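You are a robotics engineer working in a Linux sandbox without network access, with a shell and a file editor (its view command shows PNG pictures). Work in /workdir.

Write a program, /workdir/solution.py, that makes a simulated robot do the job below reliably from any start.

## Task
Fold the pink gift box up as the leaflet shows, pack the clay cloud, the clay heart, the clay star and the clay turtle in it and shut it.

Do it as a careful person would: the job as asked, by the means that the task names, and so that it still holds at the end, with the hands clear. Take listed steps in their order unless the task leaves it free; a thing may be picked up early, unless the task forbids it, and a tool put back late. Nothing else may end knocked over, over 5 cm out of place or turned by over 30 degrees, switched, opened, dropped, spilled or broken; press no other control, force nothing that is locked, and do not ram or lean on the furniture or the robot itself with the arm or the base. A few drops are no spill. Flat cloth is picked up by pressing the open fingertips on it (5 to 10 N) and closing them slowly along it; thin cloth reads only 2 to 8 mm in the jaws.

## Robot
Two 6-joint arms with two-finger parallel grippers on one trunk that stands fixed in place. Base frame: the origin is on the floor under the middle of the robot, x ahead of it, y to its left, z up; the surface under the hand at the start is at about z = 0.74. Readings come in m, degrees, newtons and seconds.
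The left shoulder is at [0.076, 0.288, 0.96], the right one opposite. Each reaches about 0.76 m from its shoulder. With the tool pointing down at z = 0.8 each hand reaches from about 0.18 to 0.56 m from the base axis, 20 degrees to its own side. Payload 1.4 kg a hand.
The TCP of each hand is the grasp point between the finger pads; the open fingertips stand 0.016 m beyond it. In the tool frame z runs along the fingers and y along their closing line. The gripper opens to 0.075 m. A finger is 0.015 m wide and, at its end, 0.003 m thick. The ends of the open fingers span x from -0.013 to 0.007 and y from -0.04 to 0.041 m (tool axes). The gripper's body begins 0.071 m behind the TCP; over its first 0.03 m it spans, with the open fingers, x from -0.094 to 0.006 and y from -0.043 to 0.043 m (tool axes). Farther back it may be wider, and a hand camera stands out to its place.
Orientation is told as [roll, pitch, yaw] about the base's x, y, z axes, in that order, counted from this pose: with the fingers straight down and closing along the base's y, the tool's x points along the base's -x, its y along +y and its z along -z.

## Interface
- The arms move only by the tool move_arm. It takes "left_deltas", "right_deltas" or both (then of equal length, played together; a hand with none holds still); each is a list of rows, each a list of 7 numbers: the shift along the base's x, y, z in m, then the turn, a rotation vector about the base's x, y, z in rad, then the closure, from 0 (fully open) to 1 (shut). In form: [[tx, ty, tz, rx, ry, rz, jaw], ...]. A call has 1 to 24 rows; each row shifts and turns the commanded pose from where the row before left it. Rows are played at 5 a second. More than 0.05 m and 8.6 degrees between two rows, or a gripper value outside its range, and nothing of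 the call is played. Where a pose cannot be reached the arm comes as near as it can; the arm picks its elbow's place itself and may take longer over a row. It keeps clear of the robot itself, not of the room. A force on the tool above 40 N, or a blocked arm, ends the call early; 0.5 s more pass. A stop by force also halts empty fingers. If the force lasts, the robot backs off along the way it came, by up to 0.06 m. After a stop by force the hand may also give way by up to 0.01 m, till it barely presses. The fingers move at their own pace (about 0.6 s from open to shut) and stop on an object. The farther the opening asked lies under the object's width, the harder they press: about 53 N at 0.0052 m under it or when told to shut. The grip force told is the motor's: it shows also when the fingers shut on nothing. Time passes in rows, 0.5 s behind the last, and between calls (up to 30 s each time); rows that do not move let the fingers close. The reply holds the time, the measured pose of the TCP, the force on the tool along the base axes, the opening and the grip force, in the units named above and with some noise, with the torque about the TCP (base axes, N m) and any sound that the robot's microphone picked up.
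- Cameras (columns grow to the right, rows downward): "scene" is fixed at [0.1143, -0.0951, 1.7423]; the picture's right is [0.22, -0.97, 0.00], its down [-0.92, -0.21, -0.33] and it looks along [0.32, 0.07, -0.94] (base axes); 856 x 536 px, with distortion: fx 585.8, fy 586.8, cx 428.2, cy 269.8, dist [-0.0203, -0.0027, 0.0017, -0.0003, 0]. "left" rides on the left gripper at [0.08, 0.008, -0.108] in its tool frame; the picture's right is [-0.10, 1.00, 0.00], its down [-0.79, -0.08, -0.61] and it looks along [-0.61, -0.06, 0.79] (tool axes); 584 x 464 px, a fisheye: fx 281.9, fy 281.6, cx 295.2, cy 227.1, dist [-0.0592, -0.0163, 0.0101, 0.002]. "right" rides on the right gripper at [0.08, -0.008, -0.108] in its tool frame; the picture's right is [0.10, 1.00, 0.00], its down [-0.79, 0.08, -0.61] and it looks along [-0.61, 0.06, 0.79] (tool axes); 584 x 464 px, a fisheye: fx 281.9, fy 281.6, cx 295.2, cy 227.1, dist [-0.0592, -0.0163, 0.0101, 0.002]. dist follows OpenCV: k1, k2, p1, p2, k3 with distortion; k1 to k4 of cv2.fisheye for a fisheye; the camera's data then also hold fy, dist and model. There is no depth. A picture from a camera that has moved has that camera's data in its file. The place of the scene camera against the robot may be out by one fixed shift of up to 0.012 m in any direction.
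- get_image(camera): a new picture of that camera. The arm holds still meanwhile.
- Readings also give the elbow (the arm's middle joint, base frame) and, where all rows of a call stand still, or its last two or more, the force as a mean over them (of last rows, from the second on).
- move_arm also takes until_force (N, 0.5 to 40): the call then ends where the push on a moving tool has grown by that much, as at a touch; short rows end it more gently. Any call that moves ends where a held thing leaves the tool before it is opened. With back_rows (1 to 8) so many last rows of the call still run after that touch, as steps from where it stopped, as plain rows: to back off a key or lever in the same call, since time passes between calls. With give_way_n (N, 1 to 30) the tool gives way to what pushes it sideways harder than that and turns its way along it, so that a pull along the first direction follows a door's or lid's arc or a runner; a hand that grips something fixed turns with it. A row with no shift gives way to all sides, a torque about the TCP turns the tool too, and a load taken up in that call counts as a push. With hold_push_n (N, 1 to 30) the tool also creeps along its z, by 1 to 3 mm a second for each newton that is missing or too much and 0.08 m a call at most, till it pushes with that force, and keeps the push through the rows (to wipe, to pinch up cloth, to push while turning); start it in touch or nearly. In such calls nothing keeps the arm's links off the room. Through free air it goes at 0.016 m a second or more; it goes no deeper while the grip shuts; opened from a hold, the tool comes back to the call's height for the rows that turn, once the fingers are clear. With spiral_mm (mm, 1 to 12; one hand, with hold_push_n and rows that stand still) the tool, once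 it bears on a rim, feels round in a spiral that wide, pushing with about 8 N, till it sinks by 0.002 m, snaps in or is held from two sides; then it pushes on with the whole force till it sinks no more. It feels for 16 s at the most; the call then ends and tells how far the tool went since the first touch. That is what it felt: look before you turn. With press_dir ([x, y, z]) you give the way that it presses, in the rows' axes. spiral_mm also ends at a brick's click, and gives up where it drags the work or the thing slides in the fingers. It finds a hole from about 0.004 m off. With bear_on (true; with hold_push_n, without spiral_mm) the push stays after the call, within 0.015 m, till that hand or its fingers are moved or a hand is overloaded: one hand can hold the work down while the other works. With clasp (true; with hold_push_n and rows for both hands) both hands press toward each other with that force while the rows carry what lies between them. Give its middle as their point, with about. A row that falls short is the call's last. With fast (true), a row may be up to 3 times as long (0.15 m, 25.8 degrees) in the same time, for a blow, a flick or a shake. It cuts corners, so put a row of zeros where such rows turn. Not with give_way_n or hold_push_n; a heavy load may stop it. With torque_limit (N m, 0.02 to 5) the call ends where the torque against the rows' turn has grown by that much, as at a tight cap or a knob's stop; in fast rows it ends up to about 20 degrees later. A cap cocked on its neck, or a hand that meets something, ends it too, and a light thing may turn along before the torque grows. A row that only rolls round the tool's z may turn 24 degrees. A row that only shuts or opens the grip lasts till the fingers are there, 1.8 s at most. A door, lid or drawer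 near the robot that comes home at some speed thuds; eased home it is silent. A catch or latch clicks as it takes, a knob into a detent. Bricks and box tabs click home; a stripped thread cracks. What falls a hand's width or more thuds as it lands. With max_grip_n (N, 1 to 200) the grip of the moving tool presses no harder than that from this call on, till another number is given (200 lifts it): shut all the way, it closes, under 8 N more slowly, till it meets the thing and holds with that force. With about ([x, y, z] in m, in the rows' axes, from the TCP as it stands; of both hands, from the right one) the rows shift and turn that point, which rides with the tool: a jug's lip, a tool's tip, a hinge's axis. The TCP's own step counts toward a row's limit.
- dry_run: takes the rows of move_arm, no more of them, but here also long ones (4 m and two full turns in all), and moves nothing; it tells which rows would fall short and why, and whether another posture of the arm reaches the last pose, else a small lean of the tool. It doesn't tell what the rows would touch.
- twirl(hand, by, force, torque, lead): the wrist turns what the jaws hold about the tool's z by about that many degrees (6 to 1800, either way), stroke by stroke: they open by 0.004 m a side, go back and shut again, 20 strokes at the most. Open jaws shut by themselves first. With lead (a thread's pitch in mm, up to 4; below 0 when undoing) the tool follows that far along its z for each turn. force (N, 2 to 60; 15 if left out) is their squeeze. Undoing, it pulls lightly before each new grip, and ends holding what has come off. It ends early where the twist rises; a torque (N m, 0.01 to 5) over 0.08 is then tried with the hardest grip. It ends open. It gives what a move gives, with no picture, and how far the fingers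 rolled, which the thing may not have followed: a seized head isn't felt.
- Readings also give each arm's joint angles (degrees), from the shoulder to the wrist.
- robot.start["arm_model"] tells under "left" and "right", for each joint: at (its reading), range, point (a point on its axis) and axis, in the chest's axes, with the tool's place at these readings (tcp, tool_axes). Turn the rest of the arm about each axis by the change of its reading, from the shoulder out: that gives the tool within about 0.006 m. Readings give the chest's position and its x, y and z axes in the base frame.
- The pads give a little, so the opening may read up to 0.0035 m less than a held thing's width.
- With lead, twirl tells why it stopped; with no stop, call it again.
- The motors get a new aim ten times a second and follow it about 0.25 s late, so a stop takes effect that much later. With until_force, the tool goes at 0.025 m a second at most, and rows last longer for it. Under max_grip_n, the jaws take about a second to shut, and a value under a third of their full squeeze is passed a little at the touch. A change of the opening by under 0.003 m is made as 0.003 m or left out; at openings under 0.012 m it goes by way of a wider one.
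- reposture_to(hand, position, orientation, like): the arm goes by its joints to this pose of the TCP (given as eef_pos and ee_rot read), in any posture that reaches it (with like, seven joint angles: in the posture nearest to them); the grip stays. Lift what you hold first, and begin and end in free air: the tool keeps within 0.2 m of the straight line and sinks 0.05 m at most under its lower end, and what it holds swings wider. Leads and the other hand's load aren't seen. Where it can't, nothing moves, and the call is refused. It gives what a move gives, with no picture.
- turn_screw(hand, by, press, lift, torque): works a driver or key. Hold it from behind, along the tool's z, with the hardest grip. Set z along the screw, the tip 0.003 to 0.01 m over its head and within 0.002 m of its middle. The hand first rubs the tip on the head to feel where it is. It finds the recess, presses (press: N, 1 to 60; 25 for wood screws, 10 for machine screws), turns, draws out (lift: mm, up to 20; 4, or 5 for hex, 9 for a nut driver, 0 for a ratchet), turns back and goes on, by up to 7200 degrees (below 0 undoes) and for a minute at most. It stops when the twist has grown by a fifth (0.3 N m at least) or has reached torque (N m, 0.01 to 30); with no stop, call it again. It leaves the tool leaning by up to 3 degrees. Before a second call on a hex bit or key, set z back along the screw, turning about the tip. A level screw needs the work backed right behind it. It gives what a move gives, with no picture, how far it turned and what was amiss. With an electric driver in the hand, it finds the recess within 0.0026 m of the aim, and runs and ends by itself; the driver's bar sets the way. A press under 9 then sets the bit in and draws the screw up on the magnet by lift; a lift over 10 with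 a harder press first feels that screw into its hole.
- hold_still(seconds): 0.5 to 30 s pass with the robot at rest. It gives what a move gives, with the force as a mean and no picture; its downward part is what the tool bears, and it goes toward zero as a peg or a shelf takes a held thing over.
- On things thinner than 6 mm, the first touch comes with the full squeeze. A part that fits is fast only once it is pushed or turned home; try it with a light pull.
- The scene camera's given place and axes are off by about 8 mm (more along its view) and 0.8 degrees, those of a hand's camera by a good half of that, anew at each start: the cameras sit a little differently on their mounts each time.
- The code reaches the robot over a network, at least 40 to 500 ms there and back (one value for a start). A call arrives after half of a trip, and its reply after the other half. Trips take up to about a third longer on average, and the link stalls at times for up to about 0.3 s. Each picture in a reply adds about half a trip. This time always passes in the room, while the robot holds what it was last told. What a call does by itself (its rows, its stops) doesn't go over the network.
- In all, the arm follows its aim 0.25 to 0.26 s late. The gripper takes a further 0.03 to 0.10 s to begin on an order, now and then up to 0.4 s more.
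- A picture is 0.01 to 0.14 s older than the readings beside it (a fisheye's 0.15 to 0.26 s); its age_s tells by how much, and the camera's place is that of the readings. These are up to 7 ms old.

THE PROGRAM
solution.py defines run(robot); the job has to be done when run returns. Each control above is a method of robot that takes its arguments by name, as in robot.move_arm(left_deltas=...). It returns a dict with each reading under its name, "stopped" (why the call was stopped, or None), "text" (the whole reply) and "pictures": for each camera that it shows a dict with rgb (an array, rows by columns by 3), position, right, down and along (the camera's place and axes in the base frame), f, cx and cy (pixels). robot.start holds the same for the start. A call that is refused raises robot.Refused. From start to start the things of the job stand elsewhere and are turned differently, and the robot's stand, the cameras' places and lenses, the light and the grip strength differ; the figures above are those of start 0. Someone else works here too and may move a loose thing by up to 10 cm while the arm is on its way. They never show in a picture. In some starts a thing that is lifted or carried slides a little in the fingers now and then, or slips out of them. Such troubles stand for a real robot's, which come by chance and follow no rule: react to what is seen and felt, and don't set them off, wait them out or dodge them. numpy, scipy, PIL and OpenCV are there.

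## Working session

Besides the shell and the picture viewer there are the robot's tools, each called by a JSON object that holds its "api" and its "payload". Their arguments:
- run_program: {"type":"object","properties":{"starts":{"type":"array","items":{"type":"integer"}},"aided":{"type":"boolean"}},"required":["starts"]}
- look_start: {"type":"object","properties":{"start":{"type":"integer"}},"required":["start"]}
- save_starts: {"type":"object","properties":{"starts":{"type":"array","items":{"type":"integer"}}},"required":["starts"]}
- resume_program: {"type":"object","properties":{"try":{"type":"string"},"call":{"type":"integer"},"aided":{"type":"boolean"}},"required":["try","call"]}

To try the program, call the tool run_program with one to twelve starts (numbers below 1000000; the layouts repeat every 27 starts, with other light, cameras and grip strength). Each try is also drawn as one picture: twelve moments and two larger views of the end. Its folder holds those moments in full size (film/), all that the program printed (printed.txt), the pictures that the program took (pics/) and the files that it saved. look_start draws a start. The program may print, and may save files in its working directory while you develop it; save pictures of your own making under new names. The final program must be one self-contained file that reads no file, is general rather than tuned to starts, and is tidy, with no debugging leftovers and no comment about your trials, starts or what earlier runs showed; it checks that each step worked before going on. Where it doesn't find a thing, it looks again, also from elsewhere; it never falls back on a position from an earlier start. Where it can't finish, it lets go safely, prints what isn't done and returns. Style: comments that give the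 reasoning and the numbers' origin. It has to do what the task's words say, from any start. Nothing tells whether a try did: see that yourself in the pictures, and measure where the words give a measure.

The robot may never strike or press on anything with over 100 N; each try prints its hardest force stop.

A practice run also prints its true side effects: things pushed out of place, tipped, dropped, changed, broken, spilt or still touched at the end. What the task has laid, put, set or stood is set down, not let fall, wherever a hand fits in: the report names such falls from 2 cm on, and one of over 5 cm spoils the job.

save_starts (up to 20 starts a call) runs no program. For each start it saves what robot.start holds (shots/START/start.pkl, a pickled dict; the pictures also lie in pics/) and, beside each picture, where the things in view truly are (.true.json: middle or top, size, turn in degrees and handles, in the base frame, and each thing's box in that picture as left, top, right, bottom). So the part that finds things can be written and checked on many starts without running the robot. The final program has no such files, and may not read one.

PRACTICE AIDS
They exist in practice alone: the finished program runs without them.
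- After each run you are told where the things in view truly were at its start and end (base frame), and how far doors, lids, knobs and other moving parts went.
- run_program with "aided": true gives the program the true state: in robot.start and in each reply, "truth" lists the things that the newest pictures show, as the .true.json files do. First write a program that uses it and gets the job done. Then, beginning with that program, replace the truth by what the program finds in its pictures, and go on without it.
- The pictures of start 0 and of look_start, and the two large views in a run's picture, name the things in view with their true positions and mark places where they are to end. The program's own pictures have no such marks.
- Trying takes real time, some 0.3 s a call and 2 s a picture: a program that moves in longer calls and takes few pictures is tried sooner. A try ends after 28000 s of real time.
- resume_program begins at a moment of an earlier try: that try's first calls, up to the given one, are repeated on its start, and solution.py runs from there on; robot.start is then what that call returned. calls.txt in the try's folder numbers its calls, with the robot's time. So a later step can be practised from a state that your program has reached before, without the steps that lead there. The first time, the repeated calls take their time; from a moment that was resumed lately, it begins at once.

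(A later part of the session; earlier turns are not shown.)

{"api": "run_program", "payload": {"starts": [112,117,119,121,122,124,125,126,127,128,129,130], "aided": false}}

```text
start 112: the program ran to its end; ended at 1998 s after 611 calls; force stops 0; side effects: none; picture: runs/075_start112/film.png
truly, at the start (base frame, m): pink gift box middle [0.302, 0.079, 0.741], turned -102.0 degrees; clay cloud middle [0.352, 0.308, 0.749], turned -136.0 degrees; pink gift box inside top [0.303, 0.079, 0.743], turned -102.0 degrees; clay heart middle [0.331, 0.42, 0.749], turned -89.0 degrees; clay star middle [0.572, -0.137, 0.749], turned 153.0 degrees; clay turtle middle [0.294, -0.099, 0.749], turned -35.0 degrees; pink gift box right side middle [0.281, -0.021, 0.741], turned to -0.0 degrees (shut 90.0, open 0.0); pink gift box right front ear middle [0.176, 0.001, 0.741], turned to -0.0 degrees (shut 90.0, open 0.0); pink gift box right back ear middle [0.386, -0.042, 0.741], turned to 0.0 degrees (shut 90.0, open 0.0); pink gift box front wall middle [0.197, 0.101, 0.741], turned to -0.0 degrees (shut 90.0, open 0.0); pink gift box back wall middle [0.407, 0.058, 0.741], turned to -0.0 degrees (shut 90.0, open 0.0); pink gift box wall top middle [0.168, 0.107, 0.741], turned to -0.0 degrees (shut 90.0, open 0.0); pink gift box left side middle [0.322, 0.179, 0.741], turned to -0.0 degrees (shut 90.0, open 0.0); pink gift box inner wall middle [0.14, 0.112, 0.741], turned to -0.0 degrees (shut 90.0, open 0.0); pink gift box left front ear middle [0.217, 0.201, 0.741], turned to -0.0 degrees (shut 90.0, open 0.0); pink gift box left back ear middle [0.427, 0.158, 0.741], turned to 0.0 degrees (shut 90.0, open 0.0)
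truly, at the end (base frame, m): pink gift box middle [0.51, -0.586, 0.051], turned -140.0 degrees; clay cloud middle [0.352, 0.308, 0.749], turned -136.0 degrees; pink gift box inside top [0.509, -0.584, 0.05], turned -140.0 degrees; clay heart middle [0.331, 0.42, 0.749], turned -89.0 degrees; clay star middle [0.384, 0.376, 0.749], turned 51.0 degrees; clay turtle middle [0.263, 0.375, 0.749], turned 10.0 degrees; box leaflet middle [0.595, 0.403, 0.873], turned -106.0 degrees
truly, parts that move: pink gift box right side turns from 90 (shut) to 0 (open) degrees: -0 at the start, -0 to 148.5 on the way, 86.1 at the end; pink gift box right front ear turns from 90 (shut) to 0 (open) degrees: -0 at the start, -27.8 to 141.3 on the way, 82.7 at the end; pink gift box right back ear turns from 90 (shut) to 0 (open) degrees: 0 at the start, -28.1 to 148.6 on the way, 87.2 at the end; pink gift box front wall turns from 90 (shut) to 0 (open) degrees: -0 at the start, -2.7 to 2.6 on the way, -1.8 at the end; pink gift box back wall turns from 90 (shut) to 0 (open) degrees: -0 at the start, -1.5 to 17.3 on the way, 1.3 at the end; pink gift box wall top turns from 90 (shut) to 0 (open) degrees: -0 at the start, -0.8 to -0 on the way, -0.8 at the end; pink gift box left side turns from 90 (shut) to 0 (open) degrees: -0 at the start, -0 to 142.2 on the way, 80.8 at the end; pink gift box inner wall turns from 90 (shut) to 0 (open) degrees: -0 at the start, -0.6 to -0 on the way, -0.6 at the end
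Trouble in putting the star aside: stopped in row 3 (right hand): the held thing left the tool; the commanded pose is now the measured one
Trouble in raising the front: the card does not look as it should
Trouble in rolling the front over: the card does not look as it should
Trouble in rolling the front over: the card does not look as it should
Trouble in rolling the front over: the card does not look as it should
Trouble in raising the right side: the card does not look as it should
Trouble in raising the right side: the card does not look as it should
Trouble in raising the right side: the card does not look as it should
Trouble in raising the front: the card does not look as it should
Trouble in raising the right side: the card does not look as it should
Trouble in raising the front: the card does not look as it should
Trouble in raising the front: the card does not look as it should
Trouble in raising the front: the card does not look as it should
Trouble in raising the front: the card does not look as it should
Trouble in raising the front: the card does not look as it should
Not done: raising the front, and what follows it.

start 117: the program ran to its end; ended at 1570 s after 692 calls; force stops 0; side effects: none; picture: runs/075_start117/film.png
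truly, at the start (base frame, m): pink gift box middle [0.364, -0.062, 0.741], turned -93.0 degrees; clay cloud middle [0.415, 0.217, 0.749], turned 173.0 degrees; pink gift box inside top [0.365, -0.062, 0.743], turned -93.0 degrees; clay heart middle [0.53, 0.111, 0.749], turned 108.0 degrees; clay star middle [0.685, -0.208, 0.749], turned 128.0 degrees; clay turtle middle [0.528, -0.243, 0.749], turned 2.0 degrees; pink gift box left front ear middle [0.263, 0.047, 0.741], turned to -0.0 degrees (shut 90.0, open 0.0); pink gift box left side middle [0.37, 0.04, 0.741], turned to -0.0 degrees (shut 90.0, open 0.0); pink gift box right front ear middle [0.25, -0.157, 0.741], turned to -0.0 degrees (shut 90.0, open 0.0); pink gift box left back ear middle [0.476, 0.034, 0.741], turned to 0.0 degrees (shut 90.0, open 0.0); pink gift box front wall middle [0.257, -0.055, 0.741], turned to -0.0 degrees (shut 90.0, open 0.0); pink gift box right side middle [0.358, -0.164, 0.741], turned to -0.0 degrees (shut 90.0, open 0.0); pink gift box wall top middle [0.228, -0.054, 0.741], turned to -0.0 degrees (shut 90.0, open 0.0); pink gift box inner wall middle [0.199, -0.052, 0.741], turned to 0.0 degrees (shut 90.0, open 0.0); pink gift box back wall middle [0.471, -0.068, 0.741], turned to -0.0 degrees (shut 90.0, open 0.0); pink gift box right back ear middle [0.464, -0.17, 0.741], turned to 0.0 degrees (shut 90.0, open 0.0)
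truly, at the end (base frame, m): pink gift box middle [0.421, 0.046, 0.741], turned 7.0 degrees; pink gift box left back ear middle [0.363, 0.118, 0.767], turned to 89.4 degrees (shut 90.0, open 0.0); pink gift box back wall middle [0.411, 0.129, 0.767], turned to 87.6 degrees (shut 90.0, open 0.0); pink gift box left lid wing middle [0.35, 0.041, 0.772], turned to 92.3 degrees (shut 90.0, open 0.0); pink gift box left side middle [0.345, 0.037, 0.767], turned to 89.6 degrees (shut 90.0, open 0.0); pink gift box lid middle [0.42, 0.054, 0.792], turned to 93.1 degrees (shut 90.0, open 0.0); pink gift box left front ear middle [0.384, -0.037, 0.767], turned to 89.6 degrees (shut 90.0, open 0.0); pink gift box wall top middle [0.431, -0.031, 0.793], turned to 85.2 degrees (shut 90.0, open 0.0); pink gift box right lid wing middle [0.491, 0.06, 0.772], turned to 91.9 degrees (shut 90.0, open 0.0); pink gift box front wall middle [0.432, -0.035, 0.767], turned to 89.5 degrees (shut 90.0, open 0.0); pink gift box inner wall middle [0.431, -0.028, 0.768], turned to 93.9 degrees (shut 90.0, open 0.0); pink gift box lid flap middle [0.43, -0.023, 0.77], turned to 86.7 degrees (shut 90.0, open 0.0); pink gift box right side middle [0.497, 0.056, 0.767], turned to 90.0 degrees (shut 90.0, open 0.0)
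truly, parts that move: pink gift box left front ear turns from 90 (shut) to 0 (open) degrees: -0 at the start, -15 to 141.7 on the way, 89.6 at the end; pink gift box left side turns from 90 (shut) to 0 (open) degrees: -0 at the start, -0 to 143.4 on the way, 89.6 at the end; pink gift box right front ear turns from 90 (shut) to 0 (open) degrees: -0 at the start, -26.5 to 141.6 on the way, 89.6 at the end; pink gift box left back ear turns from 90 (shut) to 0 (open) degrees: 0 at the start, -15.4 to 150.7 on the way, 89.4 at the end; pink gift box front wall turns from 90 (shut) to 0 (open) degrees: -0 at the start, -0.1 to 91.8 on the way, 89.5 at the end; pink gift box right side turns from 90 (shut) to 0 (open) degrees: -0 at the start, -0.4 to 147.7 on the way, 90 at the end; pink gift box wall top turns from 90 (shut) to 0 (open) degrees: -0 at the start, -0.7 to 96.8 on the way, 85.2 at the end; pink gift box inner wall turns from 90 (shut) to 0 (open) degrees: 0 at the start, -1.4 to 107.8 on the way, 93.9 at the end
The box is folded, packed and shut.

start 119: the program ran to its end; ended at 1666 s after 735 calls; force stops 1, the hardest at 40 N; side effects: none; picture: runs/075_start119/film.png
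truly, at the start (base frame, m): pink gift box middle [0.322, -0.081, 0.741], turned -82.0 degrees; clay cloud middle [0.437, 0.138, 0.749], turned -151.0 degrees; pink gift box inside top [0.324, -0.08, 0.743], turned -82.0 degrees; clay heart middle [0.405, 0.301, 0.749], turned 158.0 degrees; clay star middle [0.625, -0.194, 0.749], turned 111.0 degrees; clay turtle middle [0.697, -0.259, 0.749], turned 144.0 degrees; pink gift box left side middle [0.307, 0.02, 0.741], turned to -0.0 degrees (shut 90.0, open 0.0); pink gift box right side middle [0.337, -0.182, 0.741], turned to -0.0 degrees (shut 90.0, open 0.0); pink gift box left back ear middle [0.413, 0.036, 0.741], turned to 0.0 degrees (shut 90.0, open 0.0); pink gift box left front ear middle [0.201, 0.005, 0.741], turned to -0.0 degrees (shut 90.0, open 0.0); pink gift box right front ear middle [0.23, -0.197, 0.741], turned to -0.0 degrees (shut 90.0, open 0.0); pink gift box right back ear middle [0.442, -0.166, 0.741], turned to 0.0 degrees (shut 90.0, open 0.0); pink gift box front wall middle [0.216, -0.096, 0.741], turned to -0.0 degrees (shut 90.0, open 0.0); pink gift box back wall middle [0.428, -0.065, 0.741], turned to -0.0 degrees (shut 90.0, open 0.0); pink gift box wall top middle [0.187, -0.1, 0.741], turned to -0.0 degrees (shut 90.0, open 0.0); pink gift box left lid wing middle [0.519, 0.041, 0.741], turned to 0.0 degrees (shut 90.0, open 0.0)
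truly, at the end (base frame, m): pink gift box wall top middle [0.365, -0.141, 0.793], turned to 85.4 degrees (shut 90.0, open 0.0); pink gift box front wall middle [0.365, -0.144, 0.767], turned to 89.5 degrees (shut 90.0, open 0.0); pink gift box inner wall middle [0.365, -0.137, 0.768], turned to 93.7 degrees (shut 90.0, open 0.0); pink gift box lid flap middle [0.366, -0.133, 0.769], turned to 86.5 degrees (shut 90.0, open 0.0); pink gift box left side middle [0.295, -0.056, 0.767], turned to 89.6 degrees (shut 90.0, open 0.0); pink gift box left lid wing middle [0.301, -0.053, 0.772], turned to 91.4 degrees (shut 90.0, open 0.0); pink gift box lid middle [0.372, -0.056, 0.791], turned to 93.3 degrees (shut 90.0, open 0.0); pink gift box right side middle [0.448, -0.069, 0.767], turned to 90.1 degrees (shut 90.0, open 0.0); pink gift box left back ear middle [0.33, 0.019, 0.767], turned to 89.4 degrees (shut 90.0, open 0.0); pink gift box back wall middle [0.378, 0.02, 0.767], turned to 87.6 degrees (shut 90.0, open 0.0); box leaflet middle [0.653, 0.297, 0.873], turned -94.0 degrees
truly, parts that move: pink gift box left side turns from 90 (shut) to 0 (open) degrees: -0 at the start, -0 to 148.3 on the way, 89.6 at the end; pink gift box right side turns from 90 (shut) to 0 (open) degrees: -0 at the start, -0.2 to 148.4 on the way, 90.1 at the end; pink gift box left back ear turns from 90 (shut) to 0 (open) degrees: 0 at the start, -27.8 to 149.2 on the way, 89.4 at the end; pink gift box left front ear turns from 90 (shut) to 0 (open) degrees: -0 at the start, -27.8 to 141.8 on the way, 89.6 at the end; pink gift box right front ear turns from 90 (shut) to 0 (open) degrees: -0 at the start, -27.8 to 142 on the way, 89.6 at the end; pink gift box right back ear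 turns from 90 (shut) to 0 (open) degrees: 0 at the start, -27.8 to 144.1 on the way, 89.5 at the end; pink gift box front wall turns from 90 (shut) to 0 (open) degrees: -0 at the start, -7.7 to 90.9 on the way, 89.5 at the end; pink gift box back wall turns from 90 (shut) to 0 (open) degrees: -0 at the start, -1.2 to 90.5 on the way, 87.6 at the end
Trouble in putting the star aside: stopped in row 1 (right hand): the force on the tool passed its limit at 40 N (the readings are from after the stop); the commanded pose is now the measured one
Trouble in putting the turtle aside: stopped in row 3 (right hand): the held thing left the tool; the commanded pose is now the measured one
The box is folded, packed and shut.

start 121: the program ran to its end; ended at 1495 s after 656 calls; force stops 0; side effects: none; picture: runs/075_start121/film.png
truly, at the start (base frame, m): pink gift box middle [0.378, -0.087, 0.741], turned -105.0 degrees; clay cloud middle [0.455, 0.301, 0.749], turned -113.0 degrees; pink gift box inside top [0.38, -0.088, 0.743], turned -105.0 degrees; clay heart middle [0.412, 0.19, 0.749], turned -172.0 degrees; clay star middle [0.486, -0.284, 0.749], turned 160.0 degrees; clay turtle middle [0.418, -0.284, 0.749], turned 179.0 degrees; pink gift box right side middle [0.352, -0.186, 0.741], turned to -0.0 degrees (shut 90.0, open 0.0); pink gift box right front ear middle [0.248, -0.158, 0.741], turned to -0.0 degrees (shut 90.0, open 0.0); pink gift box right back ear middle [0.455, -0.213, 0.741], turned to 0.0 degrees (shut 90.0, open 0.0); pink gift box front wall middle [0.274, -0.06, 0.741], turned to -0.0 degrees (shut 90.0, open 0.0); pink gift box back wall middle [0.482, -0.115, 0.741], turned to -0.0 degrees (shut 90.0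, open 0.0); pink gift box left front ear middle [0.3, 0.039, 0.741], turned to -0.0 degrees (shut 90.0, open 0.0); pink gift box wall top middle [0.247, -0.052, 0.741], turned to -0.0 degrees (shut 90.0, open 0.0); pink gift box inner wall middle [0.219, -0.045, 0.741], turned to 0.0 degrees (shut 90.0, open 0.0); pink gift box left side middle [0.404, 0.012, 0.741], turned to -0.0 degrees (shut 90.0, open 0.0); pink gift box right lid wing middle [0.56, -0.23, 0.741], turned to 0.0 degrees (shut 90.0, open 0.0)
truly, at the end (base frame, m): pink gift box wall top middle [0.397, -0.096, 0.793], turned to 86.2 degrees (shut 90.0, open 0.0); pink gift box left back ear middle [0.354, 0.062, 0.767], turned to 89.4 degrees (shut 90.0, open 0.0); pink gift box front wall middle [0.397, -0.1, 0.767], turned to 89.5 degrees (shut 90.0, open 0.0); pink gift box inner wall middle [0.397, -0.092, 0.768], turned to 93.0 degrees (shut 90.0, open 0.0); pink gift box lid flap middle [0.397, -0.088, 0.769], turned to 86.4 degrees (shut 90.0, open 0.0); pink gift box back wall middle [0.402, 0.065, 0.767], turned to 87.6 degrees (shut 90.0, open 0.0); pink gift box left side middle [0.323, -0.015, 0.767], turned to 89.6 degrees (shut 90.0, open 0.0); pink gift box left lid wing middle [0.328, -0.011, 0.771], turned to 91.5 degrees (shut 90.0, open 0.0); pink gift box lid middle [0.4, -0.011, 0.791], turned to 93.4 degrees (shut 90.0, open 0.0); box leaflet middle [0.639, 0.324, 0.873], turned -99.0 degrees; pink gift box right side middle [0.476, -0.02, 0.767], turned to 90.2 degrees (shut 90.0, open 0.0)
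truly, parts that move: pink gift box right side turns from 90 (shut) to 0 (open) degrees: -0 at the start, -0.1 to 148.7 on the way, 90.2 at the end; pink gift box right front ear turns from 90 (shut) to 0 (open) degrees: -0 at the start, -28.3 to 142 on the way, 89.6 at the end; pink gift box right back ear turns from 90 (shut) to 0 (open) degrees: 0 at the start, -28.7 to 143.8 on the way, 89.5 at the end; pink gift box front wall turns from 90 (shut) to 0 (open) degrees: -0 at the start, -5.6 to 91 on the way, 89.5 at the end; pink gift box back wall turns from 90 (shut) to 0 (open) degrees: -0 at the start, -0.8 to 90.5 on the way, 87.6 at the end; pink gift box left front ear turns from 90 (shut) to 0 (open) degrees: -0 at the start, -26.1 to 141.9 on the way, 89.6 at the end; pink gift box wall top turns from 90 (shut) to 0 (open) degrees: -0 at the start, -0 to 96.9 on the way, 86.2 at the end; pink gift box inner wall turns from 90 (shut) to 0 (open) degrees: 0 at the start, -0.4 to 109.8 on the way, 93 at the end
The box is folded, packed and shut.

start 122: the program ran to its end; ended at 1768 s after 835 calls; force stops 1, the hardest at 40 N; side effects: none; picture: runs/075_start122/film.png
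truly, at the start (base frame, m): pink gift box middle [0.396, -0.045, 0.741], turned -121.0 degrees; clay cloud middle [0.522, 0.106, 0.749], turned 26.0 degrees; pink gift box inside top [0.398, -0.046, 0.743], turned -121.0 degrees; clay heart middle [0.409, 0.23, 0.749], turned 1.0 degrees; clay star middle [0.632, -0.314, 0.749], turned 129.0 degrees; clay turtle middle [0.765, -0.162, 0.749], turned -39.0 degrees; pink gift box left front ear middle [0.357, 0.098, 0.741], turned to -0.0 degrees (shut 90.0, open 0.0); pink gift box right side middle [0.344, -0.132, 0.741], turned to -0.0 degrees (shut 90.0, open 0.0); pink gift box right front ear middle [0.252, -0.076, 0.741], turned to -0.0 degrees (shut 90.0, open 0.0); pink gift box inner wall middle [0.256, 0.04, 0.741], turned to 0.0 degrees (shut 90.0, open 0.0); pink gift box wall top middle [0.28, 0.026, 0.741], turned to -0.0 degrees (shut 90.0, open 0.0); pink gift box front wall middle [0.305, 0.011, 0.741], turned to -0.0 degrees (shut 90.0, open 0.0); pink gift box right back ear middle [0.435, -0.187, 0.741], turned to 0.0 degrees (shut 90.0, open 0.0); pink gift box left side middle [0.449, 0.042, 0.741], turned to -0.0 degrees (shut 90.0, open 0.0); pink gift box back wall middle [0.488, -0.101, 0.741], turned to -0.0 degrees (shut 90.0, open 0.0); pink gift box right lid wing middle [0.531, -0.234, 0.741], turned to 0.0 degrees (shut 90.0, open 0.0)
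truly, at the end (base frame, m): pink gift box wall top middle [0.41, -0.13, 0.793], turned to 86.0 degrees (shut 90.0, open 0.0); pink gift box front wall middle [0.41, -0.134, 0.767], turned to 89.5 degrees (shut 90.0, open 0.0); pink gift box inner wall middle [0.41, -0.126, 0.768], turned to 93.2 degrees (shut 90.0, open 0.0); pink gift box lid flap middle [0.41, -0.122, 0.769], turned to 86.5 degrees (shut 90.0, open 0.0); pink gift box left back ear middle [0.369, 0.029, 0.767], turned to 89.4 degrees (shut 90.0, open 0.0); pink gift box left side middle [0.337, -0.048, 0.767], turned to 89.6 degrees (shut 90.0, open 0.0); pink gift box left lid wing middle [0.343, -0.044, 0.772], turned to 92.5 degrees (shut 90.0, open 0.0); pink gift box back wall middle [0.417, 0.031, 0.767], turned to 87.6 degrees (shut 90.0, open 0.0); pink gift box lid middle [0.414, -0.045, 0.791], turned to 93.2 degrees (shut 90.0, open 0.0); pink gift box right lid wing middle [0.485, -0.051, 0.772], turned to 91.3 degrees (shut 90.0, open 0.0); pink gift box right side middle [0.49, -0.055, 0.767], turned to 89.6 degrees (shut 90.0, open 0.0); box leaflet middle [0.707, 0.248, 0.873], turned -102.0 degrees
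truly, parts that move: pink gift box left front ear turns from 90 (shut) to 0 (open) degrees: -0 at the start, -26.4 to 141.1 on the way, 89.6 at the end; pink gift box right side turns from 90 (shut) to 0 (open) degrees: -0 at the start, -0 to 147.9 on the way, 89.6 at the end; pink gift box right front ear turns from 90 (shut) to 0 (open) degrees: -0 at the start, -27 to 140.8 on the way, 89.6 at the end; pink gift box inner wall turns from 90 (shut) to 0 (open) degrees: 0 at the start, 0 to 110.5 on the way, 93.2 at the end; pink gift box wall top turns from 90 (shut) to 0 (open) degrees: -0 at the start, -0 to 98 on the way, 86 at the end; pink gift box front wall turns from 90 (shut) to 0 (open) degrees: -0 at the start, -0.4 to 92 on the way, 89.5 at the end; pink gift box right back ear turns from 90 (shut) to 0 (open) degrees: 0 at the start, -27.4 to 151.7 on the way, 89.4 at the end; pink gift box left side turns from 90 (shut) to 0 (open) degrees: -0 at the start, -0.1 to 147.7 on the way, 89.6 at the end
Trouble in putting the star aside: stopped in row 6 (right hand): the held thing left the tool; the commanded pose is now the measured one
Trouble in putting the star aside: stopped in row 1 (right hand): the force on the tool passed its limit at 40 N (the readings are from after the stop); the commanded pose is now the measured one
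Trouble in putting the turtle aside: the turtle has not come along
Trouble in putting the turtle aside: the turtle has not come along
Trouble in packing the star: stopped in row 1 (left hand): the held thing left the tool; the commanded pose is now the measured one
Trouble in packing the star: stopped in row 2 (left hand): the held thing left the tool; the commanded pose is now the measured one
The box is folded, packed and shut.

start 124: the program ran to its end; ended at 1607 s after 697 calls; force stops 0; side effects: none; picture: runs/075_start124/film.png
truly, at the start (base frame, m): pink gift box middle [0.425, -0.007, 0.741], turned -93.0 degrees; clay cloud middle [0.34, 0.222, 0.749], turned -35.0 degrees; pink gift box inside top [0.427, -0.007, 0.743], turned -93.0 degrees; clay heart middle [0.467, 0.324, 0.749], turned -115.0 degrees; clay star middle [0.381, -0.269, 0.749], turned -31.0 degrees; clay turtle middle [0.458, -0.196, 0.749], turned -45.0 degrees; pink gift box right front ear middle [0.312, -0.103, 0.741], turned to -0.0 degrees (shut 90.0, open 0.0); pink gift box left front ear middle [0.323, 0.101, 0.741], turned to -0.0 degrees (shut 90.0, open 0.0); pink gift box left side middle [0.431, 0.095, 0.741], turned to -0.0 degrees (shut 90.0, open 0.0); pink gift box right side middle [0.419, -0.109, 0.741], turned to -0.0 degrees (shut 90.0, open 0.0); pink gift box front wall middle [0.318, -0.001, 0.741], turned to -0.0 degrees (shut 90.0, open 0.0); pink gift box wall top middle [0.289, 0.001, 0.741], turned to -0.0 degrees (shut 90.0, open 0.0); pink gift box inner wall middle [0.261, 0.002, 0.741], turned to 0.0 degrees (shut 90.0, open 0.0); pink gift box left back ear middle [0.537, 0.089, 0.741], turned to 0.0 degrees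 (shut 90.0, open 0.0); pink gift box right back ear middle [0.526, -0.115, 0.741], turned to 0.0 degrees (shut 90.0, open 0.0); pink gift box back wall middle [0.532, -0.013, 0.741], turned to -0.0 degrees (shut 90.0, open 0.0)
truly, at the end (base frame, m): pink gift box middle [0.401, 0.062, 0.741], turned 11.0 degrees; pink gift box back wall middle [0.386, 0.143, 0.767], turned to 87.5 degrees (shut 90.0, open 0.0); pink gift box left lid wing middle [0.33, 0.053, 0.773], turned to 93.1 degrees (shut 90.0, open 0.0); pink gift box lid middle [0.399, 0.069, 0.793], turned to 92.4 degrees (shut 90.0, open 0.0); pink gift box left side middle [0.326, 0.048, 0.767], turned to 90.1 degrees (shut 90.0, open 0.0); pink gift box left front ear middle [0.369, -0.024, 0.767], turned to 89.6 degrees (shut 90.0, open 0.0); pink gift box wall top middle [0.415, -0.015, 0.793], turned to 88.9 degrees (shut 90.0, open 0.0); pink gift box right side middle [0.476, 0.076, 0.767], turned to 89.5 degrees (shut 90.0, open 0.0); pink gift box front wall middle [0.416, -0.019, 0.767], turned to 89.4 degrees (shut 90.0, open 0.0); pink gift box inner wall middle [0.415, -0.012, 0.767], turned to 90.3 degrees (shut 90.0, open 0.0); pink gift box lid flap middle [0.414, -0.007, 0.772], turned to 87.3 degrees (shut 90.0, open 0.0)
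truly, parts that move: pink gift box right front ear turns from 90 (shut) to 0 (open) degrees: -0 at the start, -23.4 to 140.6 on the way, 89.6 at the end; pink gift box left front ear turns from 90 (shut) to 0 (open) degrees: -0 at the start, -27.8 to 141.5 on the way, 89.6 at the end; pink gift box left side turns from 90 (shut) to 0 (open) degrees: -0 at the start, -0.5 to 148.3 on the way, 90.1 at the end; pink gift box right side turns from 90 (shut) to 0 (open) degrees: -0 at the start, -0 to 146.6 on the way, 89.5 at the end; pink gift box front wall turns from 90 (shut) to 0 (open) degrees: -0 at the start, -4.3 to 92.2 on the way, 89.4 at the end; pink gift box wall top turns from 90 (shut) to 0 (open) degrees: -0 at the start, -0 to 97.2 on the way, 88.9 at the end; pink gift box inner wall turns from 90 (shut) to 0 (open) degrees: 0 at the start, 0 to 112.1 on the way, 90.3 at the end; pink gift box left back ear turns from 90 (shut) to 0 (open) degrees: 0 at the start, -27.8 to 151.5 on the way, 89.5 at the end
Trouble in putting the star aside: stopped in row 3 (right hand): the held thing left the tool; the commanded pose is now the measured one
The box is folded, packed and shut.

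start 125: the program ran to its end; ended at 1662 s after 776 calls; force stops 1, the hardest at 40 N; side effects: none; picture: runs/075_start125/film.png
truly, at the start (base frame, m): pink gift box middle [0.313, -0.11, 0.741], turned -106.0 degrees; clay cloud middle [0.481, 0.097, 0.749], turned -7.0 degrees; pink gift box inside top [0.315, -0.11, 0.743], turned -106.0 degrees; clay heart middle [0.399, 0.048, 0.749], turned -7.0 degrees; clay star middle [0.595, -0.299, 0.749], turned 74.0 degrees; clay turtle middle [0.248, -0.301, 0.749], turned -80.0 degrees; pink gift box left front ear middle [0.238, 0.018, 0.741], turned to -0.0 degrees (shut 90.0, open 0.0); pink gift box left side middle [0.341, -0.012, 0.741], turned to -0.0 degrees (shut 90.0, open 0.0); pink gift box right side middle [0.285, -0.208, 0.741], turned to -0.0 degrees (shut 90.0, open 0.0); pink gift box front wall middle [0.21, -0.08, 0.741], turned to -0.0 degrees (shut 90.0, open 0.0); pink gift box wall top middle [0.182, -0.072, 0.741], turned to -0.0 degrees (shut 90.0, open 0.0); pink gift box right back ear middle [0.388, -0.237, 0.741], turned to 0.0 degrees (shut 90.0, open 0.0); pink gift box inner wall middle [0.155, -0.064, 0.741], turned to 0.0 degrees (shut 90.0, open 0.0); pink gift box left back ear middle [0.444, -0.041, 0.741], turned to 0.0 degrees (shut 90.0, open 0.0); pink gift box right front ear middle [0.182, -0.178, 0.741], turned to -0.0 degrees (shut 90.0, open 0.0); pink gift box back wall middle [0.416, -0.139, 0.741], turned to -0.0 degrees (shut 90.0, open 0.0)
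truly, at the end (base frame, m): pink gift box inside top [0.389, -0.065, 0.743], turned -11.0 degrees; pink gift box wall top middle [0.374, -0.144, 0.793], turned to 85.0 degrees (shut 90.0, open 0.0); pink gift box front wall middle [0.373, -0.147, 0.767], turned to 89.5 degrees (shut 90.0, open 0.0); pink gift box inner wall middle [0.375, -0.14, 0.768], turned to 94.1 degrees (shut 90.0, open 0.0); pink gift box lid flap middle [0.376, -0.135, 0.766], turned to 85.3 degrees (shut 90.0, open 0.0); pink gift box left side middle [0.314, -0.052, 0.767], turned to 90.6 degrees (shut 90.0, open 0.0); pink gift box left lid wing middle [0.319, -0.049, 0.77], turned to 92.1 degrees (shut 90.0, open 0.0); pink gift box lid middle [0.39, -0.06, 0.79], turned to 94.5 degrees (shut 90.0, open 0.0); pink gift box left back ear middle [0.356, 0.019, 0.767], turned to 89.5 degrees (shut 90.0, open 0.0); pink gift box right side middle [0.464, -0.081, 0.767], turned to 89.7 degrees (shut 90.0, open 0.0); pink gift box back wall middle [0.404, 0.015, 0.767], turned to 87.7 degrees (shut 90.0, open 0.0)
truly, parts that move: pink gift box left front ear turns from 90 (shut) to 0 (open) degrees: -0 at the start, -26.5 to 141.8 on the way, 89.6 at the end; pink gift box left side turns from 90 (shut) to 0 (open) degrees: -0 at the start, -0 to 147.7 on the way, 90.6 at the end; pink gift box right side turns from 90 (shut) to 0 (open) degrees: -0 at the start, -0.1 to 147.6 on the way, 89.7 at the end; pink gift box front wall turns from 90 (shut) to 0 (open) degrees: -0 at the start, -0.9 to 91.6 on the way, 89.5 at the end; pink gift box wall top turns from 90 (shut) to 0 (open) degrees: -0 at the start, -0 to 96.7 on the way, 85 at the end; pink gift box right back ear turns from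 90 (shut) to 0 (open) degrees: 0 at the start, -26.7 to 146.8 on the way, 89.5 at the end; pink gift box inner wall turns from 90 (shut) to 0 (open) degrees: 0 at the start, 0 to 106.9 on the way, 94.1 at the end; pink gift box left back ear turns from 90 (shut) to 0 (open) degrees: 0 at the start, -26.6 to 150.4 on the way, 89.5 at the end
Trouble in putting the star aside: stopped in row 1 (right hand): the held thing left the tool; the commanded pose is now the measured one
Trouble in packing the turtle: the turtle is not in the left hand
The box is folded, packed and shut.

start 126: the program ran to its end; ended at 1613 s after 723 calls; force stops 0; side effects: none; picture: runs/075_start126/film.png
truly, at the start (base frame, m): pink gift box middle [0.363, -0.071, 0.741], turned -89.0 degrees; clay cloud middle [0.473, 0.233, 0.749], turned -168.0 degrees; pink gift box inside top [0.364, -0.071, 0.743], turned -89.0 degrees; clay heart middle [0.348, 0.13, 0.749], turned 173.0 degrees; clay star middle [0.62, -0.231, 0.749], turned -148.0 degrees; clay turtle middle [0.556, -0.3, 0.749], turned 151.0 degrees; pink gift box right side middle [0.365, -0.173, 0.741], turned to -0.0 degrees (shut 90.0, open 0.0); pink gift box left front ear middle [0.253, 0.029, 0.741], turned to -0.0 degrees (shut 90.0, open 0.0); pink gift box right back ear middle [0.472, -0.171, 0.741], turned to 0.0 degrees (shut 90.0, open 0.0); pink gift box right front ear middle [0.257, -0.175, 0.741], turned to -0.0 degrees (shut 90.0, open 0.0); pink gift box left side middle [0.361, 0.031, 0.741], turned to -0.0 degrees (shut 90.0, open 0.0); pink gift box front wall middle [0.256, -0.073, 0.741], turned to -0.0 degrees (shut 90.0, open 0.0); pink gift box wall top middle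 [0.227, -0.073, 0.741], turned to -0.0 degrees (shut 90.0, open 0.0); pink gift box inner wall middle [0.198, -0.074, 0.741], turned to 0.0 degrees (shut 90.0, open 0.0); pink gift box back wall middle [0.47, -0.069, 0.741], turned to -0.0 degrees (shut 90.0, open 0.0); pink gift box right lid wing middle [0.577, -0.158, 0.741], turned to 0.0 degrees (shut 90.0, open 0.0)
truly, at the end (base frame, m): pink gift box wall top middle [0.391, -0.154, 0.793], turned to 84.0 degrees (shut 90.0, open 0.0); pink gift box front wall middle [0.39, -0.157, 0.767], turned to 89.5 degrees (shut 90.0, open 0.0); pink gift box inner wall middle [0.392, -0.151, 0.768], turned to 95.1 degrees (shut 90.0, open 0.0); pink gift box left side middle [0.341, -0.057, 0.767], turned to 90.3 degrees (shut 90.0, open 0.0); pink gift box lid middle [0.416, -0.072, 0.789], turned to 94.8 degrees (shut 90.0, open 0.0); pink gift box left lid wing middle [0.347, -0.054, 0.769], turned to 92.1 degrees (shut 90.0, open 0.0); pink gift box right side middle [0.487, -0.102, 0.767], turned to 90.3 degrees (shut 90.0, open 0.0); pink gift box left back ear middle [0.391, 0.01, 0.767], turned to 89.5 degrees (shut 90.0, open 0.0); pink gift box back wall middle [0.438, 0.0, 0.767], turned to 87.7 degrees (shut 90.0, open 0.0)
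truly, parts that move: pink gift box right side turns from 90 (shut) to 0 (open) degrees: -0 at the start, -0 to 147.2 on the way, 90.3 at the end; pink gift box left front ear turns from 90 (shut) to 0 (open) degrees: -0 at the start, -9.8 to 141.9 on the way, 89.6 at the end; pink gift box right back ear turns from 90 (shut) to 0 (open) degrees: 0 at the start, -25.4 to 147.9 on the way, 89.5 at the end; pink gift box right front ear turns from 90 (shut) to 0 (open) degrees: -0 at the start, -25.1 to 140.4 on the way, 89.6 at the end; pink gift box left side turns from 90 (shut) to 0 (open) degrees: -0 at the start, -0 to 139.3 on the way, 90.3 at the end; pink gift box front wall turns from 90 (shut) to 0 (open) degrees: -0 at the start, -2.1 to 92.4 on the way, 89.5 at the end; pink gift box wall top turns from 90 (shut) to 0 (open) degrees: -0 at the start, -0.4 to 96.6 on the way, 84 at the end; pink gift box inner wall turns from 90 (shut) to 0 (open) degrees: 0 at the start, -0.1 to 111.4 on the way, 95.1 at the end
Trouble in rolling the front over: stopped in row 13 (left hand): the held thing left the tool; the commanded pose is now the measured one
The box is folded, packed and shut.

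start 127: the program ran to its end; ended at 1453 s after 635 calls; force stops 0; side effects: none; picture: runs/075_start127/film.png
truly, at the start (base frame, m): pink gift box middle [0.35, 0.018, 0.741], turned -93.0 degrees; clay cloud middle [0.424, 0.207, 0.749], turned -146.0 degrees; pink gift box inside top [0.352, 0.018, 0.743], turned -93.0 degrees; clay heart middle [0.338, 0.32, 0.749], turned 172.0 degrees; clay star middle [0.479, -0.173, 0.749], turned -18.0 degrees; clay turtle middle [0.369, -0.171, 0.749], turned 141.0 degrees; pink gift box left front ear middle [0.249, 0.126, 0.741], turned to -0.0 degrees (shut 90.0, open 0.0); pink gift box left side middle [0.356, 0.12, 0.741], turned to -0.0 degrees (shut 90.0, open 0.0); pink gift box front wall middle [0.243, 0.025, 0.741], turned to -0.0 degrees (shut 90.0, open 0.0); pink gift box wall top middle [0.214, 0.026, 0.741], turned to -0.0 degrees (shut 90.0, open 0.0); pink gift box left back ear middle [0.462, 0.114, 0.741], turned to 0.0 degrees (shut 90.0, open 0.0); pink gift box inner wall middle [0.185, 0.028, 0.741], turned to 0.0 degrees (shut 90.0, open 0.0); pink gift box back wall middle [0.457, 0.012, 0.741], turned to -0.0 degrees (shut 90.0, open 0.0); pink gift box right front ear middle [0.237, -0.077, 0.741], turned to -0.0 degrees (shut 90.0, open 0.0); pink gift box right side middle [0.344, -0.084, 0.741], turned to -0.0 degrees (shut 90.0, open 0.0); pink gift box left lid wing middle [0.567, 0.097, 0.741], turned to 0.0 degrees (shut 90.0, open 0.0)
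truly, at the end (base frame, m): pink gift box wall top middle [0.42, -0.105, 0.793], turned to 85.7 degrees (shut 90.0, open 0.0); pink gift box front wall middle [0.42, -0.108, 0.767], turned to 89.5 degrees (shut 90.0, open 0.0); pink gift box inner wall middle [0.419, -0.101, 0.768], turned to 93.5 degrees (shut 90.0, open 0.0); pink gift box left back ear middle [0.369, 0.051, 0.767], turned to 89.4 degrees (shut 90.0, open 0.0); pink gift box lid flap middle [0.419, -0.097, 0.77], turned to 86.7 degrees (shut 90.0, open 0.0); pink gift box back wall middle [0.417, 0.056, 0.767], turned to 87.6 degrees (shut 90.0, open 0.0); pink gift box left side middle [0.342, -0.028, 0.767], turned to 89.6 degrees (shut 90.0, open 0.0); pink gift box left lid wing middle [0.347, -0.024, 0.772], turned to 92.2 degrees (shut 90.0, open 0.0); pink gift box lid middle [0.418, -0.02, 0.792], turned to 93.0 degrees (shut 90.0, open 0.0); box leaflet middle [0.662, 0.368, 0.873], turned -84.0 degrees; pink gift box right side middle [0.495, -0.025, 0.767], turned to 90.0 degrees (shut 90.0, open 0.0)
truly, parts that move: pink gift box left front ear turns from 90 (shut) to 0 (open) degrees: -0 at the start, -24.6 to 141.5 on the way, 89.6 at the end; pink gift box left side turns from 90 (shut) to 0 (open) degrees: -0 at the start, -0.5 to 147 on the way, 89.6 at the end; pink gift box front wall turns from 90 (shut) to 0 (open) degrees: -0 at the start, -3.9 to 91.6 on the way, 89.5 at the end; pink gift box wall top turns from 90 (shut) to 0 (open) degrees: -0 at the start, -0 to 97.5 on the way, 85.7 at the end; pink gift box left back ear turns from 90 (shut) to 0 (open) degrees: 0 at the start, -24.9 to 150.6 on the way, 89.4 at the end; pink gift box inner wall turns from 90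 (shut) to 0 (open) degrees: 0 at the start, 0 to 111.1 on the way, 93.5 at the end; pink gift box back wall turns from 90 (shut) to 0 (open) degrees: -0 at the start, -0.8 to 90.5 on the way, 87.6 at the end; pink gift box right front ear turns from 90 (shut) to 0 (open) degrees: -0 at the start, -25.7 to 140.8 on the way, 89.6 at the end
The box is folded, packed and shut.

start 128: the program ran to its end; ended at 1516 s after 676 calls; force stops 1, the hardest at 40 N; side effects: none; picture: runs/075_start128/film.png
truly, at the start (base frame, m): pink gift box middle [0.406, -0.016, 0.741], turned -108.0 degrees; clay cloud middle [0.451, 0.248, 0.749], turned -105.0 degrees; pink gift box inside top [0.407, -0.017, 0.743], turned -108.0 degrees; clay heart middle [0.33, 0.183, 0.749], turned 16.0 degrees; clay star middle [0.488, -0.203, 0.749], turned -5.0 degrees; clay turtle middle [0.764, -0.178, 0.749], turned -144.0 degrees; pink gift box left front ear middle [0.334, 0.114, 0.741], turned to -0.0 degrees (shut 90.0, open 0.0); pink gift box wall top middle [0.276, 0.025, 0.741], turned to -0.0 degrees (shut 90.0, open 0.0); pink gift box inner wall middle [0.249, 0.034, 0.741], turned to 0.0 degrees (shut 90.0, open 0.0); pink gift box front wall middle [0.304, 0.016, 0.741], turned to -0.0 degrees (shut 90.0, open 0.0); pink gift box left side middle [0.437, 0.081, 0.741], turned to -0.0 degrees (shut 90.0, open 0.0); pink gift box right front ear middle [0.272, -0.081, 0.741], turned to -0.0 degrees (shut 90.0, open 0.0); pink gift box left back ear middle [0.538, 0.049, 0.741], turned to 0.0 degrees (shut 90.0, open 0.0); pink gift box right side middle [0.375, -0.114, 0.741], turned to -0.0 degrees (shut 90.0, open 0.0); pink gift box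 back wall middle [0.508, -0.049, 0.741], turned to -0.0 degrees (shut 90.0, open 0.0); pink gift box right back ear middle [0.476, -0.146, 0.741], turned to 0.0 degrees (shut 90.0, open 0.0)
truly, at the end (base frame, m): pink gift box left back ear middle [0.431, 0.13, 0.767], turned to 89.5 degrees (shut 90.0, open 0.0); pink gift box back wall middle [0.479, 0.132, 0.767], turned to 87.6 degrees (shut 90.0, open 0.0); pink gift box left lid wing middle [0.404, 0.057, 0.772], turned to 93.2 degrees (shut 90.0, open 0.0); pink gift box left side middle [0.398, 0.053, 0.767], turned to 89.8 degrees (shut 90.0, open 0.0); pink gift box lid middle [0.475, 0.057, 0.791], turned to 93.2 degrees (shut 90.0, open 0.0); pink gift box wall top middle [0.471, -0.029, 0.793], turned to 87.5 degrees (shut 90.0, open 0.0); pink gift box front wall middle [0.471, -0.032, 0.767], turned to 89.4 degrees (shut 90.0, open 0.0); pink gift box inner wall middle [0.471, -0.025, 0.768], turned to 91.7 degrees (shut 90.0, open 0.0); pink gift box lid flap middle [0.471, -0.021, 0.769], turned to 86.5 degrees (shut 90.0, open 0.0)
truly, parts that move: pink gift box left front ear turns from 90 (shut) to 0 (open) degrees: -0 at the start, -27.8 to 141.2 on the way, 89.6 at the end; pink gift box wall top turns from 90 (shut) to 0 (open) degrees: -0 at the start, -0 to 97.6 on the way, 87.5 at the end; pink gift box inner wall turns from 90 (shut) to 0 (open) degrees: 0 at the start, 0 to 111.7 on the way, 91.7 at the end; pink gift box front wall turns from 90 (shut) to 0 (open) degrees: -0 at the start, -4.9 to 91.1 on the way, 89.4 at the end; pink gift box left side turns from 90 (shut) to 0 (open) degrees: -0 at the start, -0.4 to 148.5 on the way, 89.8 at the end; pink gift box right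 front ear turns from 90 (shut) to 0 (open) degrees: -0 at the start, -28.7 to 140.7 on the way, 89.6 at the end; pink gift box left back ear turns from 90 (shut) to 0 (open) degrees: 0 at the start, -28 to 150.5 on the way, 89.5 at the end; pink gift box right side turns from 90 (shut) to 0 (open) degrees: -0 at the start, -0 to 148.8 on the way, 90 at the end
The box is folded, packed and shut.

start 129: the program ran to its end; ended at 1866 s after 904 calls; force stops 1, the hardest at 40 N; side effects: none; picture: runs/075_start129/film.png
truly, at the start (base frame, m): pink gift box middle [0.367, -0.116, 0.741], turned -82.0 degrees; clay cloud middle [0.311, 0.134, 0.749], turned 121.0 degrees; pink gift box inside top [0.369, -0.116, 0.743], turned -82.0 degrees; clay heart middle [0.462, 0.165, 0.749], turned -142.0 degrees; clay star middle [0.402, -0.269, 0.749], turned -61.0 degrees; clay turtle middle [0.553, -0.316, 0.749], turned 120.0 degrees; pink gift box left front ear middle [0.247, -0.029, 0.741], turned to -0.0 degrees (shut 90.0, open 0.0); pink gift box left side middle [0.353, -0.015, 0.741], turned to -0.0 degrees (shut 90.0, open 0.0); pink gift box right front ear middle [0.274, -0.231, 0.741], turned to -0.0 degrees (shut 90.0, open 0.0); pink gift box front wall middle [0.261, -0.13, 0.741], turned to -0.0 degrees (shut 90.0, open 0.0); pink gift box right side middle [0.381, -0.217, 0.741], turned to -0.0 degrees (shut 90.0, open 0.0); pink gift box wall top middle [0.232, -0.134, 0.741], turned to -0.0 degrees (shut 90.0, open 0.0); pink gift box inner wall middle [0.204, -0.138, 0.741], turned to 0.0 degrees (shut 90.0, open 0.0); pink gift box left back ear middle [0.459, 0.0, 0.741], turned to 0.0 degrees (shut 90.0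, open 0.0); pink gift box right back ear middle [0.487, -0.202, 0.741], turned to 0.0 degrees (shut 90.0, open 0.0); pink gift box back wall middle [0.473, -0.101, 0.741], turned to -0.0 degrees (shut 90.0, open 0.0)
truly, at the end (base frame, m): pink gift box middle [0.349, -0.026, 0.741], turned -4.0 degrees; clay cloud middle [0.25, 0.348, 0.749], turned -88.0 degrees; pink gift box inside top [0.349, -0.024, 0.743], turned -4.0 degrees; clay heart middle [0.325, 0.396, 0.749], turned -9.0 degrees; clay star middle [0.409, 0.399, 0.749], turned 31.0 degrees; clay turtle middle [0.356, 0.345, 0.749], turned -72.0 degrees; pink gift box inner wall middle [0.342, -0.125, 0.805], turned to 79.4 degrees (shut 90.0, open 0.0); pink gift box wall top middle [0.341, -0.141, 0.785], turned to 4.4 degrees (shut 90.0, open 0.0); pink gift box left lid wing middle [0.273, 0.192, 0.746], turned to 1.1 degrees (shut 90.0, open 0.0); pink gift box lid flap middle [0.371, 0.28, 0.749], turned to 0.1 degrees (shut 90.0, open 0.0); pink gift box left front ear middle [0.295, -0.103, 0.768], turned to 85.2 degrees (shut 90.0, open 0.0); pink gift box front wall middle [0.342, -0.123, 0.762], turned to 51.9 degrees (shut 90.0, open 0.0); pink gift box lid middle [0.364, 0.183, 0.746], turned to -1.1 degrees (shut 90.0, open 0.0); pink gift box right front ear middle [0.392, -0.11, 0.769], turned to 84.7 degrees (shut 90.0, open 0.0); pink gift box left back ear middle [0.305, 0.059, 0.768], turned to 81.9 degrees (shut 90.0, open 0.0); pink gift box right lid wing middle [0.455, 0.179, 0.746], turned to 0.6 degrees (shut 90.0, open 0.0)
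truly, parts that move: pink gift box left front ear turns from 90 (shut) to 0 (open) degrees: -0 at the start, -27.9 to 142.1 on the way, 85.2 at the end; pink gift box left side turns from 90 (shut) to 0 (open) degrees: -0 at the start, -0 to 146.7 on the way, 87.2 at the end; pink gift box right front ear turns from 90 (shut) to 0 (open) degrees: -0 at the start, -21.4 to 142.5 on the way, 84.7 at the end; pink gift box front wall turns from 90 (shut) to 0 (open) degrees: -0 at the start, -6.7 to 91.8 on the way, 51.9 at the end; pink gift box right side turns from 90 (shut) to 0 (open) degrees: -0 at the start, -0.3 to 145.9 on the way, 86.6 at the end; pink gift box wall top turns from 90 (shut) to 0 (open) degrees: -0 at the start, -17.5 to 68.9 on the way, 4.4 at the end; pink gift box inner wall turns from 90 (shut) to 0 (open) degrees: 0 at the start, -0.8 to 135 on the way, 79.4 at the end; pink gift box left back ear turns from 90 (shut) to 0 (open) degrees: 0 at the start, -27.9 to 150.6 on the way, 81.9 at the end
Trouble in putting the star aside: stopped in row 3 (left hand): the held thing left the tool; the commanded pose is now the measured one
Trouble in rolling the front over: the tabs have not clicked
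Trouble in rolling the front over: the inner wall is not down
Trouble in rolling the front over: the tabs have not clicked
Trouble in rolling the front over: the inner wall is not down
Trouble in rolling the front over: the tabs have not clicked
Trouble in rolling the front over: the inner wall is not down
Trouble in rolling the front over: the inner wall is not down
Not done: rolling the front over, and what follows it.

start 130: the program ran to its end; ended at 1886 s after 738 calls; force stops 0; side effects: none; picture: runs/075_start130/film.png
truly, at the start (base frame, m): pink gift box middle [0.452, -0.051, 0.741], turned -117.0 degrees; clay cloud middle [0.514, 0.162, 0.749], turned -30.0 degrees; pink gift box inside top [0.453, -0.051, 0.743], turned -117.0 degrees; clay heart middle [0.502, 0.307, 0.749], turned -28.0 degrees; clay star middle [0.645, -0.326, 0.749], turned 1.0 degrees; clay turtle middle [0.478, -0.332, 0.749], turned -115.0 degrees; pink gift box left front ear middle [0.402, 0.089, 0.741], turned to -0.0 degrees (shut 90.0, open 0.0); pink gift box inner wall middle [0.305, 0.024, 0.741], turned to 0.0 degrees (shut 90.0, open 0.0); pink gift box wall top middle [0.33, 0.011, 0.741], turned to -0.0 degrees (shut 90.0, open 0.0); pink gift box front wall middle [0.356, -0.002, 0.741], turned to -0.0 degrees (shut 90.0, open 0.0); pink gift box left side middle [0.498, 0.041, 0.741], turned to -0.0 degrees (shut 90.0, open 0.0); pink gift box right front ear middle [0.31, -0.093, 0.741], turned to -0.0 degrees (shut 90.0, open 0.0); pink gift box right side middle [0.406, -0.142, 0.741], turned to -0.0 degrees (shut 90.0, open 0.0); pink gift box left back ear middle [0.593, -0.008, 0.741], turned to 0.0 degrees (shut 90.0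, open 0.0); pink gift box back wall middle [0.548, -0.099, 0.741], turned to -0.0 degrees (shut 90.0, open 0.0); pink gift box right back ear middle [0.501, -0.19, 0.741], turned to 0.0 degrees (shut 90.0, open 0.0)
truly, at the end (base frame, m): pink gift box middle [0.385, -0.071, 0.741], turned -6.0 degrees; pink gift box wall top middle [0.377, -0.149, 0.793], turned to 85.8 degrees (shut 90.0, open 0.0); pink gift box front wall middle [0.377, -0.153, 0.767], turned to 89.5 degrees (shut 90.0, open 0.0); pink gift box inner wall middle [0.378, -0.146, 0.768], turned to 93.4 degrees (shut 90.0, open 0.0); pink gift box lid flap middle [0.378, -0.141, 0.769], turned to 86.5 degrees (shut 90.0, open 0.0); pink gift box left side middle [0.309, -0.064, 0.767], turned to 90.0 degrees (shut 90.0, open 0.0); pink gift box left lid wing middle [0.315, -0.06, 0.772], turned to 91.7 degrees (shut 90.0, open 0.0); pink gift box lid middle [0.386, -0.064, 0.791], turned to 93.3 degrees (shut 90.0, open 0.0); pink gift box right side middle [0.461, -0.079, 0.767], turned to 89.6 degrees (shut 90.0, open 0.0); pink gift box left back ear middle [0.345, 0.012, 0.767], turned to 89.5 degrees (shut 90.0, open 0.0); pink gift box back wall middle [0.393, 0.011, 0.767], turned to 87.6 degrees (shut 90.0, open 0.0)
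truly, parts that move: pink gift box left front ear turns from 90 (shut) to 0 (open) degrees: -0 at the start, -22.7 to 142.2 on the way, 89.6 at the end; pink gift box inner wall turns from 90 (shut) to 0 (open) degrees: 0 at the start, 0 to 107.3 on the way, 93.4 at the end; pink gift box wall top turns from 90 (shut) to 0 (open) degrees: -0 at the start, -0 to 97.4 on the way, 85.8 at the end; pink gift box front wall turns from 90 (shut) to 0 (open) degrees: -0 at the start, -3.9 to 91.2 on the way, 89.5 at the end; pink gift box left side turns from 90 (shut) to 0 (open) degrees: -0 at the start, -0 to 146.4 on the way, 90 at the end; pink gift box right front ear turns from 90 (shut) to 0 (open) degrees: -0 at the start, -22.5 to 141.5 on the way, 89.6 at the end; pink gift box right side turns from 90 (shut) to 0 (open) degrees: -0 at the start, -0.2 to 146.3 on the way, 89.6 at the end; pink gift box left back ear turns from 90 (shut) to 0 (open) degrees: 0 at the start, -22.9 to 151 on the way, 89.5 at the end
Trouble in packing the turtle: stopped in row 3 (left hand): the held thing left the tool; the commanded pose is now the measured one
Trouble in packing the cloud: the cloud is not in the left hand
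The box is folded, packed and shut.
```

```bash
cd /workdir && cp solution.py old/solution_075.py; ls runs/075_start112 runs/075_start112/film; wc -l runs/075_start112/calls.txt; cat runs/075_start112/printed.txt | head -30
```

```text
runs/075_start112:
calls.txt
film
film.png
pics
printed.txt
solution.py

runs/075_start112/film:
00_0s.png
01_74s.png
02_158s.png
03_309s.png
04_590s.png
05_812s.png
06_977s.png
07_1200s.png
08_1491s.png
09_1681s.png
10_1779s.png
11_1998s.png
611 runs/075_start112/calls.txt
Trouble in putting the star aside: stopped in row 3 (right hand): the held thing left the tool; the commanded pose is now the measured one
Trouble in raising the front: the card does not look as it should
Trouble in rolling the front over: the card does not look as it should
Trouble in rolling the front over: the card does not look as it should
Trouble in rolling the front over: the card does not look as it should
Trouble in raising the right side: the card does not look as it should
Trouble in raising the right side: the card does not look as it should
Trouble in raising the right side: the card does not look as it should
Trouble in raising the front: the card does not look as it should
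Trouble in raising the right side: the card does not look as it should
Trouble in raising the front: the card does not look as it should
Trouble in raising the front: the card does not look as it should
Trouble in raising the front: the card does not look as it should
Trouble in raising the front: the card does not look as it should
Trouble in raising the front: the card does not look as it should
Not done: raising the front, and what follows it.
```

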